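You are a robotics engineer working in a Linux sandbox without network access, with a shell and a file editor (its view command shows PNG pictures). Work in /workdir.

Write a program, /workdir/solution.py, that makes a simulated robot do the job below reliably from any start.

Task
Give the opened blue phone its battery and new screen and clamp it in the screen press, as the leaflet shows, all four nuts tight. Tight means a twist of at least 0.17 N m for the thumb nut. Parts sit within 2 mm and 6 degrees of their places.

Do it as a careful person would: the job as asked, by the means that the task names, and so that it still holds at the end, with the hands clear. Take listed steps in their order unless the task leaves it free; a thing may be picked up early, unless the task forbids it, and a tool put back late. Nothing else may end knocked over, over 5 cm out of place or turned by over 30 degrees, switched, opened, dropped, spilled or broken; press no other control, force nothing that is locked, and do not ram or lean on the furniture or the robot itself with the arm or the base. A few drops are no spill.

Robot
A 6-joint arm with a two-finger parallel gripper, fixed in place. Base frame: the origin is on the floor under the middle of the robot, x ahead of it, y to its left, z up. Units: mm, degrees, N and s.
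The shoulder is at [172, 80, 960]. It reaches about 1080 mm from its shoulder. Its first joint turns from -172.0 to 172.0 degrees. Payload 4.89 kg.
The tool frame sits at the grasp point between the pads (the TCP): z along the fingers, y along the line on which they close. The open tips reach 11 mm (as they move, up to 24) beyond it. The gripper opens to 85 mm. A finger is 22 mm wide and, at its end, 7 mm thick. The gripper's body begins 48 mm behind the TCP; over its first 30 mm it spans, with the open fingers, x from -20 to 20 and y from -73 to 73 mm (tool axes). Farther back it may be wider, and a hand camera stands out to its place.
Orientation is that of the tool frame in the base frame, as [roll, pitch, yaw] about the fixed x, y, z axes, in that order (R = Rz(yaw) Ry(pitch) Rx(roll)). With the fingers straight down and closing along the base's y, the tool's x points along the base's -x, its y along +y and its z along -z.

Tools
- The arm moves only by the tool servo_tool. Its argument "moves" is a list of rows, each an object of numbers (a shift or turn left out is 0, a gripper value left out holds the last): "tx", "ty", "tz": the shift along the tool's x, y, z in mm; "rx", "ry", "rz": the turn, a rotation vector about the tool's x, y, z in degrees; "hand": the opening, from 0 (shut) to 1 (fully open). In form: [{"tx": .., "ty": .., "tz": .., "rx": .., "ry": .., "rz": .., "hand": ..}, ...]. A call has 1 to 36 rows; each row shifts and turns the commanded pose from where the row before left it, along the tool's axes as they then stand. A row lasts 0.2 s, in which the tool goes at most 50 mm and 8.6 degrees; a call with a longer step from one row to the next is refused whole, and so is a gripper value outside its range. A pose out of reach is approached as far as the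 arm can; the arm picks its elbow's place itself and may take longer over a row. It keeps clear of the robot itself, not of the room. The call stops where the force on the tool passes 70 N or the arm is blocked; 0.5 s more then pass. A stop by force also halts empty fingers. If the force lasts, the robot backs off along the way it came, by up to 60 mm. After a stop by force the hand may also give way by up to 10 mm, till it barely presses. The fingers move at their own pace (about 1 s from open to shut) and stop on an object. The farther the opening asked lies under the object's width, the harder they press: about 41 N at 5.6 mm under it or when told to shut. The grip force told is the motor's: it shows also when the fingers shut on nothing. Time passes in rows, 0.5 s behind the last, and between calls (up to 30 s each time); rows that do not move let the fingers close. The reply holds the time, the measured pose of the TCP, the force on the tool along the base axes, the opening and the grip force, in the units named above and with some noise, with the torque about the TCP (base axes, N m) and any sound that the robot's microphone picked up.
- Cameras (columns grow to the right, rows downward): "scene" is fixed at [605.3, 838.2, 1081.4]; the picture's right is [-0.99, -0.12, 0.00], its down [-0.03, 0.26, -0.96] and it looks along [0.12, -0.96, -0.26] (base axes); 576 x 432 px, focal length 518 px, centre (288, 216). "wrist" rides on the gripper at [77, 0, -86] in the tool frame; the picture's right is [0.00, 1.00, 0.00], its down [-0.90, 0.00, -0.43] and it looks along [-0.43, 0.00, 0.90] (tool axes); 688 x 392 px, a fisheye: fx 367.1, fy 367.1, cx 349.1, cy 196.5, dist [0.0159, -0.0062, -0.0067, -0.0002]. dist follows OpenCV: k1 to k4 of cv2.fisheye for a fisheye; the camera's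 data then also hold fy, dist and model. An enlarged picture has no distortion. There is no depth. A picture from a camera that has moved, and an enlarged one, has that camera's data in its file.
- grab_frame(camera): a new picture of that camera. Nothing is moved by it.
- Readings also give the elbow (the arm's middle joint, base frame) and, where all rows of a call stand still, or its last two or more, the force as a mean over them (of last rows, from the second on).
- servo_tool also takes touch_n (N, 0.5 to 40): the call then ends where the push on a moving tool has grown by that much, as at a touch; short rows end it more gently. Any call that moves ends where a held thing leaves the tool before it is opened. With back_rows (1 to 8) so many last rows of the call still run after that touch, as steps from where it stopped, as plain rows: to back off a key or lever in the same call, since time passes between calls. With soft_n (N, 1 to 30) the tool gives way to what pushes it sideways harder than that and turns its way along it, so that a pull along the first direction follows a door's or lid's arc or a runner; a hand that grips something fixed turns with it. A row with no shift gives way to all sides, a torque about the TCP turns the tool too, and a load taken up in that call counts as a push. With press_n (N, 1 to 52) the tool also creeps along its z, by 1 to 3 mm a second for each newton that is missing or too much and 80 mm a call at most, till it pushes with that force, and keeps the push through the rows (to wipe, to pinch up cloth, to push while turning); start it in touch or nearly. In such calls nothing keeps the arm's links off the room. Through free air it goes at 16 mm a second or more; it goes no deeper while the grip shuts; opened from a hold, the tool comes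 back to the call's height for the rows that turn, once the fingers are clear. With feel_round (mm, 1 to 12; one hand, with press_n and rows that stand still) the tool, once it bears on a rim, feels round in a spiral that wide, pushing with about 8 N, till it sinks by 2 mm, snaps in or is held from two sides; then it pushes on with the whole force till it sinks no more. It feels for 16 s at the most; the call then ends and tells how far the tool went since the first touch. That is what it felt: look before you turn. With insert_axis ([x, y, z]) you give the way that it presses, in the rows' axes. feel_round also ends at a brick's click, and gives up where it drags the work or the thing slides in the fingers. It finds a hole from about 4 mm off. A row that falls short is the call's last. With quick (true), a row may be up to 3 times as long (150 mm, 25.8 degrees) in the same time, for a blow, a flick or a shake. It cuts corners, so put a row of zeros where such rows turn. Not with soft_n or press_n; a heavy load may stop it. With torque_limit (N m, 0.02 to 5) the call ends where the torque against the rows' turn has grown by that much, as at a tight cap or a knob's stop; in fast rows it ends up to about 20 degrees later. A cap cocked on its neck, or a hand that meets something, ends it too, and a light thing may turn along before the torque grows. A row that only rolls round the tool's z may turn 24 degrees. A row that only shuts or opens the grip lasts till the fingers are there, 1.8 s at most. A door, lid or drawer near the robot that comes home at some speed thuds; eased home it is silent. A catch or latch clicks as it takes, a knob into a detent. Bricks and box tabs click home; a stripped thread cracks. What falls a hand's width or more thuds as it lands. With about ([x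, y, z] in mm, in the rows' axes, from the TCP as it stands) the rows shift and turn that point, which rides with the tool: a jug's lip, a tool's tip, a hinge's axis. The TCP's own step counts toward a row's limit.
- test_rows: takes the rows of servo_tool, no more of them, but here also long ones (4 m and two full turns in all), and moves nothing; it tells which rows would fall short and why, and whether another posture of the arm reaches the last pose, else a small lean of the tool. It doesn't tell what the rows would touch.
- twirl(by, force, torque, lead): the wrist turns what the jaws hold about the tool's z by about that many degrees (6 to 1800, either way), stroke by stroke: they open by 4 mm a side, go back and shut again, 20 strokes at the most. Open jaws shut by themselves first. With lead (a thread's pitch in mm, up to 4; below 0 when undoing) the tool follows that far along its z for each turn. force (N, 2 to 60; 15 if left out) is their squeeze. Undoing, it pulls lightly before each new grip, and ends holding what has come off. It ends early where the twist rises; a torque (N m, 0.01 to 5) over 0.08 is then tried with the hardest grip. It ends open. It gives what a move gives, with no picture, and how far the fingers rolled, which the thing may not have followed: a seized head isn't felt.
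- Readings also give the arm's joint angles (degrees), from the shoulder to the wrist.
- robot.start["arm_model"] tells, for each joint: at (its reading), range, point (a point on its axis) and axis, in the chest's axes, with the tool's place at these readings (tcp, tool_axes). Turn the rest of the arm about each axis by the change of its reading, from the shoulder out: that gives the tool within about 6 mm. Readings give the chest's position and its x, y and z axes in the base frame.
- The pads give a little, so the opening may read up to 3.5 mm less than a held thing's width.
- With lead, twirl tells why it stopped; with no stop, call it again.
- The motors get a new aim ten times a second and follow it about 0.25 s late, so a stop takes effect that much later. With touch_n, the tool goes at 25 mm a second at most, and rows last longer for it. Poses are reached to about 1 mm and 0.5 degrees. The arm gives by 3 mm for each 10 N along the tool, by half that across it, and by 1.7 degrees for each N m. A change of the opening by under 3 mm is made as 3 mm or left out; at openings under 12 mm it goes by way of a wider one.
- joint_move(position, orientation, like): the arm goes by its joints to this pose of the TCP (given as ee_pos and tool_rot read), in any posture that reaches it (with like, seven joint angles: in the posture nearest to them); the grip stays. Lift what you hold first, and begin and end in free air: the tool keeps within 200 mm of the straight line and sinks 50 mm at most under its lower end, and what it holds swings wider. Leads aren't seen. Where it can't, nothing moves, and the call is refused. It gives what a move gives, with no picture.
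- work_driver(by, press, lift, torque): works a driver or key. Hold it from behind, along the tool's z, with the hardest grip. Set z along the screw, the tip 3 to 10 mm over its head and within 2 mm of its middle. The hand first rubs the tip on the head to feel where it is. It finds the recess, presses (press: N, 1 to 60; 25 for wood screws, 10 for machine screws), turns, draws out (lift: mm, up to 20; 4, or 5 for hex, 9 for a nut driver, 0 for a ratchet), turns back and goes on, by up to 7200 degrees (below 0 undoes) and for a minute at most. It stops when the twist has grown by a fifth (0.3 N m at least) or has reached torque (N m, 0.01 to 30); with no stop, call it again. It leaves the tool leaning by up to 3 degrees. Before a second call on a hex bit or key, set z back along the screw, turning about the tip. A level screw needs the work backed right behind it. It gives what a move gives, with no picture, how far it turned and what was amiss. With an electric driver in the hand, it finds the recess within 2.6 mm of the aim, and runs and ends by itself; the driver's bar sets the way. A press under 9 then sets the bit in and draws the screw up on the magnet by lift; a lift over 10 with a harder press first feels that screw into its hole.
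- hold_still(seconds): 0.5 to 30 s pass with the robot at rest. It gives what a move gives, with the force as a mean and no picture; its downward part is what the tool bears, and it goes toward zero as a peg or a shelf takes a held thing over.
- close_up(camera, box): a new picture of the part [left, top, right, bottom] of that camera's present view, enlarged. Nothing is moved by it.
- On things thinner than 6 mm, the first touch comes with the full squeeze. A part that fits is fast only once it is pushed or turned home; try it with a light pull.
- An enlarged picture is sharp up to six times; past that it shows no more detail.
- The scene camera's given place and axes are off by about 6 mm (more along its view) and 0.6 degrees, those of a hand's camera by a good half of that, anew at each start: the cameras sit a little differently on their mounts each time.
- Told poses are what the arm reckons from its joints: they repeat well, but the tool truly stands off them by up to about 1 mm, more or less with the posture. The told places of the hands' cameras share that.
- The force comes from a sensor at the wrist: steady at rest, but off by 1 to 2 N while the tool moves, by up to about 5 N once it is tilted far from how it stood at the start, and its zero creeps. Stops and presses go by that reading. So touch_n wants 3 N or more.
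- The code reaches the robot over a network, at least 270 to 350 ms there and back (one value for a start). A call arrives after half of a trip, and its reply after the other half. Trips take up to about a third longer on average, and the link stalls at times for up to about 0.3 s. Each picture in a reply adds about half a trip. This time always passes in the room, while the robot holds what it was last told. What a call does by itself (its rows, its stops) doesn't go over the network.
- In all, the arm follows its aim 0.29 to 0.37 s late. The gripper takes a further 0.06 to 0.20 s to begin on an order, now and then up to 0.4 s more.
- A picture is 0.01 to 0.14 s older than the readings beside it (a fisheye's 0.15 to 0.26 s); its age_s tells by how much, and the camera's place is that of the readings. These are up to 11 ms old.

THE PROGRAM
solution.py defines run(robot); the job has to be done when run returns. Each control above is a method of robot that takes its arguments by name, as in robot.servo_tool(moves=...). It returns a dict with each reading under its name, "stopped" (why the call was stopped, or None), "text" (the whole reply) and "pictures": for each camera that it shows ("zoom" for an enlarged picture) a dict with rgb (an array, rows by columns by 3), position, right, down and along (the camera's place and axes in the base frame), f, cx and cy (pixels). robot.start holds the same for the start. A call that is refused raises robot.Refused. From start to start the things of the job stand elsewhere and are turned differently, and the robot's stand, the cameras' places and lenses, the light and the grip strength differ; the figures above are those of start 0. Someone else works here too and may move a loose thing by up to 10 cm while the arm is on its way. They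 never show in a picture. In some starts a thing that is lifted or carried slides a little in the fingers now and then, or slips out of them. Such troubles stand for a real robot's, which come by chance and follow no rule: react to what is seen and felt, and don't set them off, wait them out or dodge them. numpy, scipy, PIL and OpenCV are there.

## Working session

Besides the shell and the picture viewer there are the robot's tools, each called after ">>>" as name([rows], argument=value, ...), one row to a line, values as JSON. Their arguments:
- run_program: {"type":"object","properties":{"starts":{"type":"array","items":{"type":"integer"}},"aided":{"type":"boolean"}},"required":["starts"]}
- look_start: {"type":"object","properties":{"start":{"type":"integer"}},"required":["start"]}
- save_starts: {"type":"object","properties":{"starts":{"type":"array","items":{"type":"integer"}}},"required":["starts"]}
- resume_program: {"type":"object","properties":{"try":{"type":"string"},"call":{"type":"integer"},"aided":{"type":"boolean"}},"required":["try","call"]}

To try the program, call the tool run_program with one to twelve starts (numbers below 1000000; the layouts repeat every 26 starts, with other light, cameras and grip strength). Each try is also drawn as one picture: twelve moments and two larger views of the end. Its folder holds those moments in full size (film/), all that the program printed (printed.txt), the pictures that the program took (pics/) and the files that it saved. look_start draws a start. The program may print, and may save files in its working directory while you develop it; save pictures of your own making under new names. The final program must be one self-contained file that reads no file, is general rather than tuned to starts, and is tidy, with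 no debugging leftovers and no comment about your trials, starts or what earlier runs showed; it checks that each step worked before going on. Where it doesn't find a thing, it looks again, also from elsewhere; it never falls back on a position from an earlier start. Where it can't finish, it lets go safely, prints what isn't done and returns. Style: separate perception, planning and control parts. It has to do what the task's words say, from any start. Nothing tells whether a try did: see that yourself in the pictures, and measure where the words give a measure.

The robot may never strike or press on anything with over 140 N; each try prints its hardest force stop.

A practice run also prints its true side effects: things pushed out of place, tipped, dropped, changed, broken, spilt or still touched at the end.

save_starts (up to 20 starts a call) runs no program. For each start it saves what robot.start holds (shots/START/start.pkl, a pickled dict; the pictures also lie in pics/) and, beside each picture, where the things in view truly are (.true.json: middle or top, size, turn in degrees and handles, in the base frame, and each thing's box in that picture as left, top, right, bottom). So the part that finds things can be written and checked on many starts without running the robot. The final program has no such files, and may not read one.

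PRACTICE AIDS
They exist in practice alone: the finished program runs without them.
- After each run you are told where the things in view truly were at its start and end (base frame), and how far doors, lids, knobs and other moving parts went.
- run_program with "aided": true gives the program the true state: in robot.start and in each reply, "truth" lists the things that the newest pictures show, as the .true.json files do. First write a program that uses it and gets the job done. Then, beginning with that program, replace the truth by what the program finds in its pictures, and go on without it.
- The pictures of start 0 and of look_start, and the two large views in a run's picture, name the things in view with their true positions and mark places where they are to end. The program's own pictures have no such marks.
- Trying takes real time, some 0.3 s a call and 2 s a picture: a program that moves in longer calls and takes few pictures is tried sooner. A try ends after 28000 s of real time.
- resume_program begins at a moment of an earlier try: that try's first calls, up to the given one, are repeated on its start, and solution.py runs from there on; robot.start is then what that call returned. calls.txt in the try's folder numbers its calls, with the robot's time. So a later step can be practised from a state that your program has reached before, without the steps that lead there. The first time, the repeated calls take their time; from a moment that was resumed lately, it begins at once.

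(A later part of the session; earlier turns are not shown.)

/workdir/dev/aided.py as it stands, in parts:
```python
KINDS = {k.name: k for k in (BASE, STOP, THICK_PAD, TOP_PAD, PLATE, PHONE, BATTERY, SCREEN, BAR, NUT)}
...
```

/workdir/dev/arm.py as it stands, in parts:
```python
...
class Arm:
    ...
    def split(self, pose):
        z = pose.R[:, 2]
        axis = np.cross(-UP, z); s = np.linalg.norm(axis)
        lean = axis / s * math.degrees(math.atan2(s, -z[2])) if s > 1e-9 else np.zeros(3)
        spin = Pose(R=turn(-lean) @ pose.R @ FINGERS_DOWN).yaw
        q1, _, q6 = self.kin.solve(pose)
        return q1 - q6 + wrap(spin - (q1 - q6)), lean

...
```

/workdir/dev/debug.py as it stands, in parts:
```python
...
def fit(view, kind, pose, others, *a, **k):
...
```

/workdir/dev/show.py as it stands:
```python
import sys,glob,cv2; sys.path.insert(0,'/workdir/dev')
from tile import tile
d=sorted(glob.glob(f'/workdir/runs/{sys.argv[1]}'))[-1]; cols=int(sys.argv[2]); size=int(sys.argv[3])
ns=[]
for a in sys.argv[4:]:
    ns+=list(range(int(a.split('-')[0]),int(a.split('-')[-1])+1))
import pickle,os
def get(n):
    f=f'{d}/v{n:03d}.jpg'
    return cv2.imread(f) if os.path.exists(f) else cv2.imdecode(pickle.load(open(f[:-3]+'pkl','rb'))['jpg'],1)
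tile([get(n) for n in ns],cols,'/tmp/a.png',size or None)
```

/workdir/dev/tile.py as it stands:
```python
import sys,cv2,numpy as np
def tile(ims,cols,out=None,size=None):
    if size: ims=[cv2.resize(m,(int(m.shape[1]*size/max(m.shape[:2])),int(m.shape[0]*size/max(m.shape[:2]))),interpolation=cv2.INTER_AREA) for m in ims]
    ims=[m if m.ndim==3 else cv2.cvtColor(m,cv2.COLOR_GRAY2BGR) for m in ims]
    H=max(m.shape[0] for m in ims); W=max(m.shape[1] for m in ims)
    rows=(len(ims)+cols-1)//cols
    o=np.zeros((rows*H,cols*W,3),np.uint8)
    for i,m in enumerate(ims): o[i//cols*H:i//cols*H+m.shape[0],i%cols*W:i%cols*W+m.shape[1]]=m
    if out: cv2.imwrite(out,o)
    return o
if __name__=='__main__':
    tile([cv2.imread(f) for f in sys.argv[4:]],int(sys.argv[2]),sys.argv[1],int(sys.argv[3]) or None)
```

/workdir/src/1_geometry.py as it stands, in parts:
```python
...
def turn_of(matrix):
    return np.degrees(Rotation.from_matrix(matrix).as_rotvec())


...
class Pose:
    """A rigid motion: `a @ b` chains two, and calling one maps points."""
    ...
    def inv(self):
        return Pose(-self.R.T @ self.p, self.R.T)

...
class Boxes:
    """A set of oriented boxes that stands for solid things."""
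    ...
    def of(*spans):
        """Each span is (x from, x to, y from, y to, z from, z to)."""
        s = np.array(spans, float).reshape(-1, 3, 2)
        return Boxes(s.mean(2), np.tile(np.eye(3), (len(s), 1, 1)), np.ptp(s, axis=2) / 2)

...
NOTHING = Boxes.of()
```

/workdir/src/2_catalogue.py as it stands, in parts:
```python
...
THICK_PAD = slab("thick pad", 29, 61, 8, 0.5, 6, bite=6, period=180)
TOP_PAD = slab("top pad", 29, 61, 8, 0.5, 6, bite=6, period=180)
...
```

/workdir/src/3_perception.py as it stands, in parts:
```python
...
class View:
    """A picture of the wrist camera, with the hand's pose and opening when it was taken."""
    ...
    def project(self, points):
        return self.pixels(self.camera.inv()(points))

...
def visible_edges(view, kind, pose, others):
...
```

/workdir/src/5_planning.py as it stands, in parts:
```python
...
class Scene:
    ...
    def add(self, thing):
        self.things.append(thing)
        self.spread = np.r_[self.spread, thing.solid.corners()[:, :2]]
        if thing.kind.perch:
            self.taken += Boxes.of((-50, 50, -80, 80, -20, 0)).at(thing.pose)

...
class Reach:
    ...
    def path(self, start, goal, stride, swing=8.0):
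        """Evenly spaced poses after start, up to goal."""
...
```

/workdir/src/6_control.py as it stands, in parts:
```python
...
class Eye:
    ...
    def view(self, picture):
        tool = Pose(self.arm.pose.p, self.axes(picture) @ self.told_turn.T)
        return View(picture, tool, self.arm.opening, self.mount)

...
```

```bash
cd /workdir && grep -v '  ! ' runs/022_start14/log.txt | sed 's/\.0//g; s/base://; s/nut://g; s/stop:/s/g; s/bar:[-0-9]*\/794/b/g' | cut -c1-200
```

```text
[1089s] [824, -152]-90 s90/771 s-90/771 b b 150/807 -87/807 -120/807 151/807
[1102s] 0 0 [02] [-2.2  3.4  0.8] [824, -152]-90 s90/771 s-90/771 b b 30/806 -87/807 -120/807 151/807 
[1120s] 0 1 [03] [-1.8  3.1  0.3] [824, -152]-90 s90/771 s-90/771 b b 30/806 152/806 -120/807 151/807 
[1138s] 0 2 [04] [-1.8  5.2  0.3] [824, -152]-90 s90/771 s-90/771 b b 30/806 152/806 119/806 151/807 
[1156s] 0 3 [02] [-3.   5.2  0.9] [824, -152]-90 s90/771 s-90/771 b b 30/806 152/806 119/806 30/806 
[1173s] 1 0 [02] [-0.7  1.   0. ] [824, -152]-90 s90/771 s-90/771 b b -10/806 152/806 119/806 30/806 
[1188s] 1 1 [05] [-4.1  1.6  0.3] [824, -152]-90 s90/771 s-90/771 b b -10/806 112/806 119/806 30/806 
[1202s] 1 2 [05] [-0.6  1.   0.3] [824, -152]-90 s90/771 s-90/771 b b -10/806 112/806 80/806 30/806 
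[1218s] 1 3 [04] [-3.1  3.9  1.1] [824, -152]-90 s90/771 s-90/771 b b -10/806 112/806 80/806 -10/806 
[1234s] 2 0 [07, 07] [-0.3  3.7  0.9] [824, -152]-90 s90/771 s-90/771 b b -40/806 112/806 80/806 -10/806 
[1250s] 2 1 [07, 0.12] [-2.6  1.4  0.7] [824, -152]-90 s90/771 s-90/771 b b -40/806 88/806 80/806 -10/806 
[1266s] 2 2 [07, 0.11] [-3.3  0.8  0.8] [824, -152]-90 s90/771 s-90/771 b b -40/806 88/806 50/806 -10/806 
[1282s] 2 3 [05, 0.13] [-3.4  1.2  3. ] [824, -152]-90 s90/771 s-90/771 b b -40/806 88/806 50/806 -40/806 
[1298s] 3 0 [0.17, 07] [-3.6  2.1  0.1] [824, -152]-90 s90/771 s-90/771 b b -56/806 88/806 50/806 -40/806 
[1313s] 3 1 [0.19, 0.28] [-2.7  1.   0.5] [824, -152]-90 s90/771 s-90/771 b b -56/806 63/806 50/806 -40/806 
[1329s] 3 2 [0.16, 0.22] [-2.9  1.4  0.2] [824, -152]-90 s90/771 s-90/771 b b -56/806 63/806 37/806 -40/806 
[1346s] 3 3 [04, 0.2] [-2.7  1.9 -0.3] [824, -152]-90 s90/771 s-90/771 b b -56/806 63/806 37/806 -56/806 
[1362s] 4 0 [0.27, 0.22] [-2.5  1.   1. ] [824, -152]-90 s90/771 s-90/771 b b -71/806 63/806 37/806 -56/806 
[1378s] 4 1 [0.16, 0.19] [0.1 2.5 0.5] [824, -152]-90 s90/771 s-90/771 b b -71/806 61/806 37/806 -56/806 
[1393s] 4 2 [0.26, 0.16] [-2.   1.7  0.8] [824, -152]-90 s90/771 s-90/771 b b -71/806 61/806 23/806 -56/806 
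[1409s] 4 3 [0.2, 02] [-2.4  1.7  0.5] [824, -152]-90 s90/771 s-90/771 b b -71/806 61/806 23/806 -63/806 
[1425s] 5 0 [07, 0.25] [-2.4  1.8  0.8] [824, -152]-90 s90/771 s-90/771 b b -73/806 61/806 23/806 -63/806 
[1441s] 5 1 [0.16, 0.19] [0.8 0.5 0.1] [824, -152]-90 s90/771 s-90/771 b b -73/806 60/806 23/806 -63/806 
[1457s] 5 2 [0.25, 0.18] [-1.7  1.7  0.5] [824, -152]-90 s90/771 s-90/771 b b -73/806 60/806 22/806 -63/806 
[1472s] 5 3 [0.24, 07] [-1.8  1.9  1.2] [824, -152]-90 s90/771 s-90/771 b b -73/806 60/806 22/806 -64/806 
[1488s] 6 0 [08, 0.28] [-2.4  1.5  0.2] [824, -152]-90 s90/771 s-90/771 b b -74/806 60/806 22/806 -64/806 
[1504s] 6 1 [0.18, 0.17] [-2.4  2.   2.1] [824, -152]-90 s90/771 s-90/771 b b -74/806 59/806 22/806 -64/806 
[1520s] 6 2 [0.19, 0.18] [-2.4  1.8  0.8] [824, -152]-90 s90/771 s-90/771 b b -74/806 59/806 21/806 -64/806 
[1535s] 6 3 [0.27, 08] [-3.5  2.   0.5] [824, -152]-90 s90/771 s-90/771 b b -74/806 59/806 21/806 -65/806 
[1551s] 7 0 [08, 0.27] [-3.   1.1  1.5] [824, -152]-90 s90/771 s-90/771 b b -76/806 59/806 21/806 -65/806 
[1567s] 7 1 [0.19, 0.13] [-1.6  2.4  1. ] [824, -152]-90 s90/771 s-90/771 b b -76/806 58/806 21/806 -65/806 
[1583s] 7 2 [0.16, 05] [-3.7  2.8  1.3] [824, -152]-90 s90/771 s-90/771 b b -76/806 58/806 20/806 -65/806 
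[1599s] 7 3 [0.28, 0.11] [-1.9  1.5  0.1] [824, -152]-90 s90/771 s-90/771 b b -76/806 58/806 20/806 -66/806 
[1615s] 8 0 [0.12, 0.25] [-3.   0.8  1.1] [824, -152]-90 s90/771 s-90/771 b b -77/806 58/806 20/806 -66/806 
[1631s] 8 1 [0.18, 0.11] [-2.4  1.6  0.6] [824, -152]-90 s90/771 s-90/771 b b -77/806 58/806 20/806 -66/806 
[1648s] 8 2 [0.13, 0.18] [-3.2  2.1  0.8] [824, -152]-90 s90/771 s-90/771 b b -77/806 58/806 19/806 -66/806 
[1664s] 8 3 [0.28, 0.12] [-3.1  2.9  1.2] [824, -152]-90 s90/771 s-90/771 b b -77/806 58/806 19/806 -68/806 
```

```bash
cd /workdir && cat > dev/lab.py <<'E'
import sys,json,pickle,time,os,glob; os.chdir('/tmp'); _out=sys.stdout; sys.path.insert(0,'/workdir/dev')
exec(compile(''.join(open(f).read() for f in sorted(glob.glob('/workdir/src/[0-9]*.py'))),'all','exec'))
exec(open('/workdir/dev/aided.py').read().split('def aided_stock')[0])
from tile import tile
np.set_printoptions(suppress=True, precision=2, linewidth=200)
Pose.__repr__ = lambda s: f"<{s.p[0]:.2f} {s.p[1]:.2f} {s.p[2]:.2f} r {turn_of(s.R)[0]:.1f} {turn_of(s.R)[1]:.1f} yaw {s.yaw:.2f}>"
def log(*a): pass
def load_view(run,n):
    d=pickle.load(open(f'/workdir/runs/{run}/v{n:03d}.pkl','rb'))
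    return View(dict(rgb=cv2.imdecode(d['jpg'],1)[:,:,::-1],f=d['f'],cx=d['cx'],cy=d['cy'],dist=d['dist']),Pose(*d['tool']),d['opening'],Pose(*d['mount']))
def load_fits(run):
    f=open(f'/workdir/runs/{run}/fits.pkl','rb'); o=[]
    while True:
        try: n,k,p,b,a,kw,r,q=pickle.load(f); o.append((n,KINDS[k],Pose(*p),Boxes(*b),a,kw,Pose(*r),q))
        except EOFError: return o
def load_survey(f):
    d=pickle.load(open(f,'rb')); v=View(d['pic'],Pose(*d['tool']),d['opening'],Pose(*d['mount'])); v.truth=d['truth']; v.base=Pose(*d['base']) if 'base' in d else None; return v
def draw(view,items,scale=1):
    c=cv2.resize(view.rgb[:,:,::-1].copy(),None,fx=scale,fy=scale)
    for kind,p,col in items:
        for u in view.project(p(visible_edges(view,kind,p,NOTHING)[:,:3])): cv2.circle(c,tuple(np.rint(((u+.5)*scale-.5)*16).astype(int)),12,col,-1,cv2.LINE_AA,4)
    return c
E
cat > /tmp/t.py <<'E'
exec(open('/workdir/dev/lab.py').read())
for s in (2,6,7,9,11,13,15,18,22):
    run=f'018_start{s}'; seen=set()
    for n,k,p,b,a,kw,r,q in load_fits(run):
        if k in (THICK_PAD,TOP_PAD) and p.p[2]>815 and (k,s==11 and n) not in seen:
            seen.add((k,s==11 and n)); v=load_view(run,n); res=[]
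            for sx in np.arange(50,59,.5):
                for sy in (122,123,124):
                    k2=replace(k,edges=k.edges*[sx/58,sy/122,1,1,1,1,1,1],solid=Boxes.of((-sx/2,sx/2,-sy/2,sy/2,-8,0)))
                    P,Q=fit(v,k2,p,b,(1,2,.3,.3,.3,.3)); res.append((Q,sx,sy,p.inv()@P))
            print(s,n,k.name,v.opening,round(q,2),max(res,key=lambda r:r[0]))
E
python /tmp/t.py
```

```text
2 21 thick pad 56.8 0.59 (0.9116577800158855, np.float64(56.0), 122, <-0.08 -0.12 -0.07 r -0.2 0.0 yaw -0.02>)
2 43 top pad 56.8 0.73 (0.9628717502203853, np.float64(56.5), 122, <0.02 -0.17 0.02 r -0.0 -0.0 yaw -0.12>)
6 18 thick pad 56.5 0.57 (0.9334118574483982, np.float64(56.0), 122, <0.01 -0.10 -0.16 r 0.2 0.0 yaw -0.03>)
6 47 top pad 56.5 0.71 (0.9496099367446241, np.float64(56.5), 123, <-0.04 0.70 -0.33 r -0.2 0.0 yaw -0.08>)
7 18 thick pad 56.1 0.57 (0.9118668459924155, np.float64(55.5), 122, <-0.07 -0.32 -0.10 r -0.2 -0.0 yaw -0.13>)
9 21 thick pad 56.4 0.61 (0.9025124003113597, np.float64(56.0), 122, <-0.02 0.04 -0.08 r -0.2 -0.0 yaw -0.08>)
9 43 top pad 56.4 0.53 (0.9337471522554787, np.float64(56.0), 122, <0.02 -0.13 -0.22 r 0.1 -0.0 yaw 0.06>)
11 21 thick pad 56.8 0.2 (0.816368695005247, np.float64(54.5), 123, <-0.10 -0.55 0.14 r -0.1 0.0 yaw -0.14>)
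11 24 thick pad 56.8 0.25 (0.7374006738020904, np.float64(55.0), 124, <-0.07 0.18 -0.11 r -0.1 -0.0 yaw -0.18>)
11 28 thick pad 56.8 0.59 (0.76197595070188, np.float64(56.5), 122, <-0.01 -1.39 -0.36 r -0.4 -0.0 yaw 0.03>)
11 30 thick pad 56.5 0.09 (0.24962392808537046, np.float64(54.0), 124, <0.18 0.61 0.02 r 0.0 -0.0 yaw 0.02>)
13 18 thick pad 56.8 0.68 (0.8552274350281888, np.float64(56.5), 122, <-0.05 -0.21 -0.03 r -0.3 -0.0 yaw -0.19>)
13 40 top pad 56.8 0.74 (0.9646257988269803, np.float64(56.5), 122, <-0.10 -0.08 -0.08 r -0.1 -0.0 yaw -0.28>)
15 21 thick pad 56.0 0.58 (0.8841920891988512, np.float64(55.5), 122, <-0.18 0.16 -0.14 r -0.3 -0.0 yaw -0.33>)
18 24 thick pad 56.4 0.51 (0.8886156086720058, np.float64(56.0), 122, <-0.03 -0.49 -0.27 r -0.3 -0.0 yaw -0.19>)
18 51 top pad 56.4 0.64 (0.9458435926832631, np.float64(56.0), 122, <-0.08 -0.25 -0.12 r -0.3 0.0 yaw -0.37>)
22 26 thick pad 56.8 0.68 (0.9756186781143464, np.float64(56.0), 122, <0.10 0.02 0.16 r -0.2 -0.0 yaw -0.03>)
22 51 top pad 56.3 0.72 (0.9693212250134055, np.float64(56.5), 123, <-0.10 -0.49 -0.27 r 0.2 0.0 yaw 0.28>)
```

```bash
cd /workdir && grep -B9 -A8 -m1 'slipped' runs/018_start2/log.txt | cut -c1-220; grep -m1 'stock clamp bar .931' runs/018_start2/log.txt; echo; grep -B9 -A3 -m1 'slid too' runs/018_start17/log.txt | cut -c1-200; echo;  grep -B3 -A2 -m1 'slipped' runs/018_start11/log.txt | cut -c1-250; echo; grep -B8 -A3 -m1 'bar does not' runs/018_start14/log.txt | cut -c1-200
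```

```text
[468s] v57 see press base <782.65 -90.12 756.42 r 0.0 0.0 yaw -89.30> 0.9 <0.16 0.20 0.09 r 0.0 0.0 yaw 0.02>
[468s] v57 see clamp bar <815.26 -89.93 799.97 r 0.1 -0.0 yaw 0.71> 0.95 <0.62 -0.21 0.55 r 0.1 -0.0 yaw 0.02>
[468s] placed clamp bar <0.62 -0.21 0.55 r 0.1 -0.0 yaw 0.02> 0.95
[468s] v57 see clamp bar <815.27 -90.07 799.42 r 0.0 0.0 yaw 0.71> 0.93 <0.62 -0.35 0.00 r 0.0 0.0 yaw 0.01>
[473s] v58 see clamp bar <954.03 -291.18 752.34 r 0.0 0.0 yaw 78.73> 0.96 <-0.17 -0.07 -0.04 r 0.0 0.0 yaw -0.27>
[473s] plan park clamp bar (-89.99999999999999, array([0., 0., 0.])) [-0.   22.   16.19] 8 0 <901.53 -257.92 752.38 r 0.0 0.0 yaw 79.73>
[480s] v59 see clamp bar <954.14 -291.46 752.36 r 0.0 0.0 yaw 78.72> 0.95 <-0.25 -0.16 0.02 r 0.0 0.0 yaw -0.02>
[484s] gripped 16.0 18.4 [-1.3  0.5  0.2]
[486s]   ! stopped in row 5: the held thing left the tool; the commanded pose is now the measured one
[486s] TROUBLE the part slipped out of the fingers
[495s] stock clamp bar [931.0, -325.0, 750.0] 159.0 90
[495s] stock thumb nut [576.0, -217.0, 749.0] -24.0 0
[495s] stock thumb nut [863.0, -312.0, 749.0] 80.0 0
[495s] stock thumb nut [690.0, 91.0, 749.0] -93.0 0
[495s] stock thumb nut [811.0, -210.0, 749.0] -62.0 0
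[511s] v60 see clamp bar <928.63 -327.27 758.37 r 0.0 0.0 yaw 68.39> 0.44 <-2.97 1.40 -0.02 r 0.0 0.0 yaw -0.61>
[511s] TROUBLE the clamp bar is not where it was
[520s] stock clamp bar [931.0, -325.0, 750.0] 159.0 90
[495s] stock clamp bar [931.0, -325.0, 750.0] 159.0 90

[240s] v27 see opened phone <840.67 103.66 773.36 r 0.1 0.4 yaw 91.91> 0.92 <0.04 -0.51 1.11 r 0.3 0.1 yaw 0.16>
[240s] placed opened phone <0.04 -0.51 1.11 r 0.3 0.1 yaw 0.16> 0.92
[240s] v27 see opened phone <841.09 103.79 772.25 r 0.0 0.0 yaw 92.03> 0.78 <0.16 -0.93 0.00 r 0.0 0.0 yaw 0.29>
[246s] v28 see flat battery <625.76 415.84 758.08 r -0.0 -0.0 yaw -92.71> 0.85 <0.17 -0.23 -0.21 r 0.0 0.0 yaw -0.71>
[246s] plan fit flat battery (-89.99999999999999, array([0., 0., 0.])) [ 0.    0.   20.23] 8 0
[255s] v29 see flat battery <625.95 415.45 758.19 r -0.0 -0.0 yaw -92.59> 0.93 <0.38 0.20 0.12 r 0.0 0.0 yaw 0.12>
[263s] gripped 35.9 23.7 [-0.8  0.3 -0.6]
[269s] v30 see flat battery <850.86 104.30 823.18 r 0.2 -0.4 yaw 91.94> 0.94 <0.12 0.31 0.08 r -0.3 -0.0 yaw -0.25>
[269s] v30 see press base <840.04 103.73 756.31 r 0.0 0.0 yaw 91.72> 0.96 <0.14 0.12 0.06 r 0.0 0.0 yaw -0.02>
[269s] TROUBLE the flat battery has slid too far in the fingers
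[274s] v31 see flat battery <839.85 -6.50 823.98 r 0.1 0.3 yaw 83.88> 0.94 <0.01 0.02 -0.00 r 0.1 -0.0 yaw -0.22>
[279s]   ! stopped in row 12: the force on the tool changed by as much as was asked; the commanded pose now lies on the row's line, as far along as the tool got
[284s] v32 see flat battery <839.68 -6.12 746.26 r 0.0 0.0 yaw 83.73> 0.87 <0.48 0.34 -0.02 r 0.0 0.0 yaw -0.22>

[216s] v24 see thick pad <833.90 -199.80 827.73 r 2.6 -2.1 yaw -90.67> 0.71 <-0.05 -4.31 -3.40 r 2.8 0.0 yaw -0.07>
[216s] v24 see press base <837.93 -200.98 756.58 r -0.0 -0.0 yaw -90.42> 0.96 <1.02 -0.07 0.05 r 0.0 0.0 yaw 0.09>
[219s]   ! stopped in row 6: the held thing left the tool; the commanded pose is now the measured one
[219s] TROUBLE the part slipped out of the fingers
[227s] stock thick pad [838.0, -202.0, 760.0] -90.0 0
[227s] stock top pad [781.0, -80.0, 746.0] -91.0 0

[502s] gripped 16.1 17.8 [ 0.7 -0.1 -0.1]
[505s] v59 see clamp bar <791.71 -151.26 828.26 r 0.2 -0.3 yaw 0.09> 0.92 <0.02 -0.06 -0.03 r -0.0 -0.0 yaw 0.01>
[505s] v59 see press base <823.88 -151.70 755.29 r -0.0 -0.0 yaw -90.07> 0.82 <0.19 -0.21 0.03 r 0.0 0.0 yaw -0.16>
[507s] v60 see clamp bar <792.00 -151.43 822.94 r 0.2 -0.3 yaw 0.09> 0.93 <-0.00 0.03 -0.02 r -0.0 0.0 yaw -0.00>
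[507s] v60 see press base <824.16 -151.85 755.30 r -0.0 -0.0 yaw -90.05> 0.82 <0.14 0.28 0.01 r 0.0 0.0 yaw 0.02>
[518s]   ! stopped in row 10: the force on the tool changed by as much as was asked; the commanded pose now lies on the row's line, as far along as the tool got
[518s] caught <0.04 0.35 -3.24 r -0.3 -0.1 yaw -0.06> [ 0.8 -0.4  0.2]
[522s] caught <-0.06 -0.35 -3.24 r 0.1 0.0 yaw -0.16> [-2.   0.8  9.6]
[523s] TROUBLE the clamp bar does not go home
[528s] v61 see clamp bar <691.76 -189.44 828.49 r -0.0 0.2 yaw -5.31> 0.94 <-0.00 -0.08 -0.05 r -0.1 -0.0 yaw -0.04>
[533s]   ! stopped in row 12: the force on the tool changed by as much as was asked; the commanded pose now lies on the row's line, as far along as the tool got
[540s] v62 see clamp bar <692.14 -189.70 751.41 r 0.0 0.0 yaw -4.80> 0.95 <0.15 0.13 -0.03 r 0.0 0.0 yaw 0.19>
```

```bash
cd /workdir && awk '$2>504 && $2<524' runs/018_start14/calls.txt; for s in 6 9 13 14 17 18 22; do echo -n "$s: "; grep -E ' down | caught ' runs/018_start$s/log.txt | awk '{printf "%s%s/%s ", ($2=="caught"?"C":""), $5, $NF}' | tr -d ']'; echo; done; python dev/show.py 018_start14 2 700 57 60
```

```text
233 504.9 s servo_tool
234 505.2 s close_up
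235 507.2 s servo_tool
236 507.6 s close_up
237 509.7 s servo_tool
238 511.5 s servo_tool
239 513.4 s servo_tool
240 515.3 s servo_tool
241 518.4 s servo_tool
242 519.9 s servo_tool
243 521.8 s servo_tool
244 523.2 s servo_tool
6: 0.20/2.7 0.25/3.3 C-5.58/-0.2 C-4.09/9.3 0.42/1.5 -0.53/3.5 -0.02/ 0.08/-0.4 -0.69/4.5 -0.38/3.2 0.05/4.2 0.33/3.6 -6.17/0.2 -5.99/1.1 -6.13/0.6 C-1.78/0.1 C-1.97/6.1 -6.27/1.2 
9: 0.59/2.3 -0.12/3.5 -0.63/3.3 -0.76/0.8 0.02/ -0.05/0.3 C-6.59/1.3 C-6.47/1.1 -1.18/4.2 -0.34/3.8 -0.26/ -0.07/3.6 -6.57/0.5 -6.18/0.6 -6.07/0.4 -6.59/0.5 
13: 0.25/2.4 0.22/4.9 -0.47/3.1 -0.70/ -0.11/-0.4 0.07/-0.1 -0.46/3.7 -0.26/3.1 C-2.86/0.6 0.14/2.5 -0.21/3.1 -6.66/-0.8 -6.35/-0.1 -6.25/-0.3 -6.31/-0.4 
14: 0.27/ -0.27/3.2 -0.44/2.8 -0.58/2.7 -0.19/0.3 0.04/-0.5 -0.40/4.9 -0.52/2.8 0.03/3.6 C-3.24/0.2 C-3.24/9.6 -0.01/3.5 -6.44/ -6.19/ -6.10/-0.1 -6.37/0.9 
17: -0.11/3.2 0.18/4.4 -0.50/3.4 -0.75/0.7 0.13/-0.8 0.00/-0.1 -0.66/4.9 -0.55/2.6 -0.42/1.1 -0.22/3.8 -6.17/-0.2 -6.45/-0.4 C-2.93/-0.4 -5.23/3.3 -5.96/0.2 
18: 0.47/3.9 0.17/3.3 C-13.53/0.5 C-13.50/ -0.34/4.2 -0.95/5.5 0.02/0.4 -0.22/0.7 -0.72/5.7 -0.54/5.4 -0.25/3.7 C-3.39/1.7 -0.09/4.3 -5.95/0.6 -5.97/0.6 -6.11/3.8 -6.29/0.6 
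22: 0.34/3.3 0.35/3.5 0.76/1.9 -0.87/1.2 -0.09/0.2 0.22/0.2 -0.29/4.4 -0.16/3.5 0.04/4.4 0.27/4.2 -6.37/2.5 -6.14/0.7 -6.05/0.3 -5.89/0.7 
```

View /tmp/a.png

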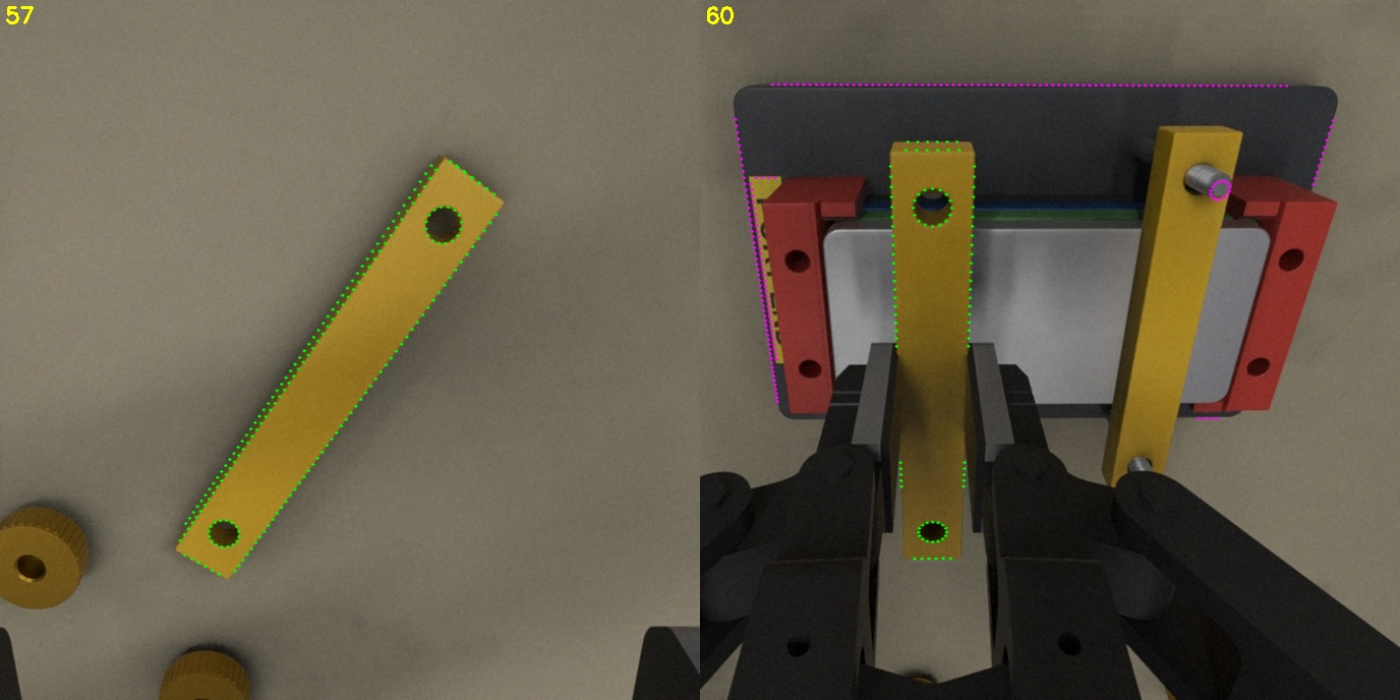

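```bash
cd /workdir && cat > /tmp/t.py <<'E'
exec(open('/workdir/dev/lab.py').read())
ims=[]
for s in (11,17,6):
    for f in ('b00','s01','s03','s04'):
        ims.append(load_survey(f'/workdir/runs/018_start{s}/{f}.pkl').rgb[:,:,::-1])
tile([ims[i+4*j] for i in range(4) for j in range(3)],3,'/tmp/a.png')
E
python /tmp/t.py
```

```text
(no output)
```

View /tmp/a.png

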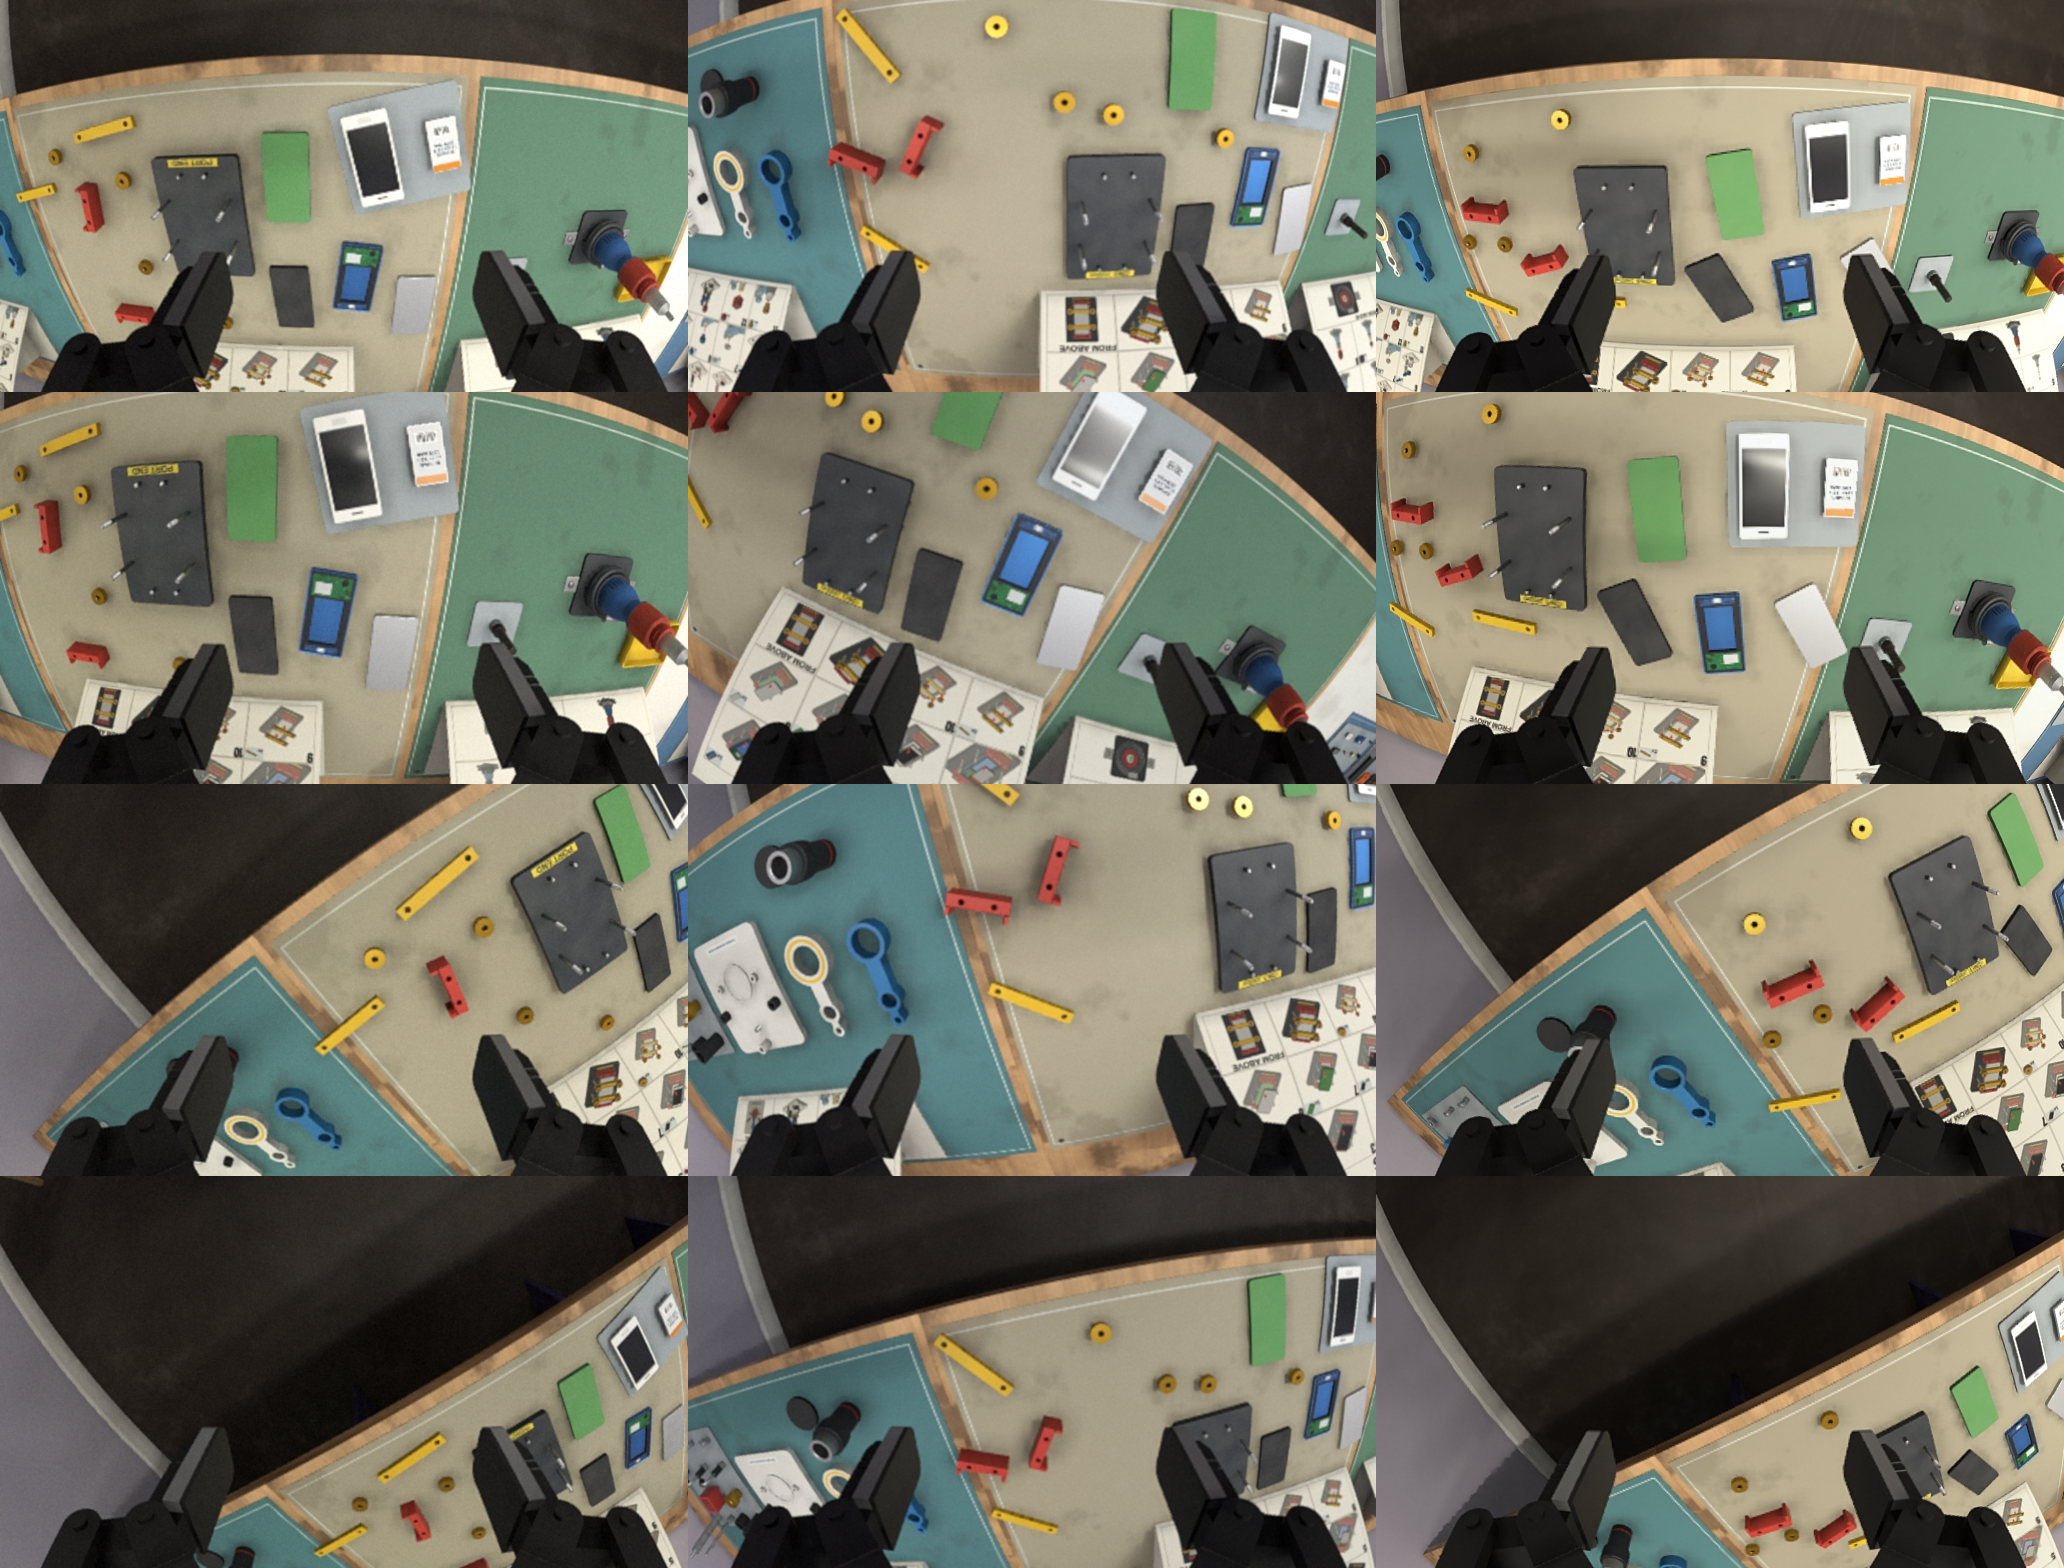

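```bash
cd /workdir && for d in runs/018_start* runs/019* runs/02*; do echo "$d $(date -r $(ls -tr $d/*.pkl $d/*.txt 2>/dev/null| head -1) +%H:%M) $(date -r $d/film.png +%H:%M)"; done; cat runs/018_start6/calls.txt | awk '{print $4}' | sort | uniq -c; ls runs/018_start6/pics | wc -l; ls runs/018_start6/pics | sed -n 1,12p | tr '\n' ' '
```

```text
runs/018_start11 00:00 00:00
runs/018_start13 00:00 00:00
runs/018_start14 00:00 00:00
runs/018_start15 00:00 00:00
runs/018_start17 00:00 00:00
runs/018_start18 00:00 00:00
runs/018_start2 00:00 00:00
runs/018_start22 00:00 00:00
runs/018_start6 00:00 00:00
runs/018_start7 00:00 00:00
runs/018_start8 00:00 00:00
runs/018_start9 00:00 00:00
runs/019_start14 00:00 00:00
runs/020_start14 00:00 00:00
runs/021_start14 00:00 00:00
runs/022_start14 00:00 00:00
     99 close_up
     27 grab_frame
    485 servo_tool
     15 twirl
256
000_scene.json 000_scene.png 000_wrist.json 000_wrist.png 003_wrist.json 003_wrist.png 006_wrist.json 006_wrist.png 008_zoom.json 008_zoom.png 011_zoom.json 011_zoom.png 
```

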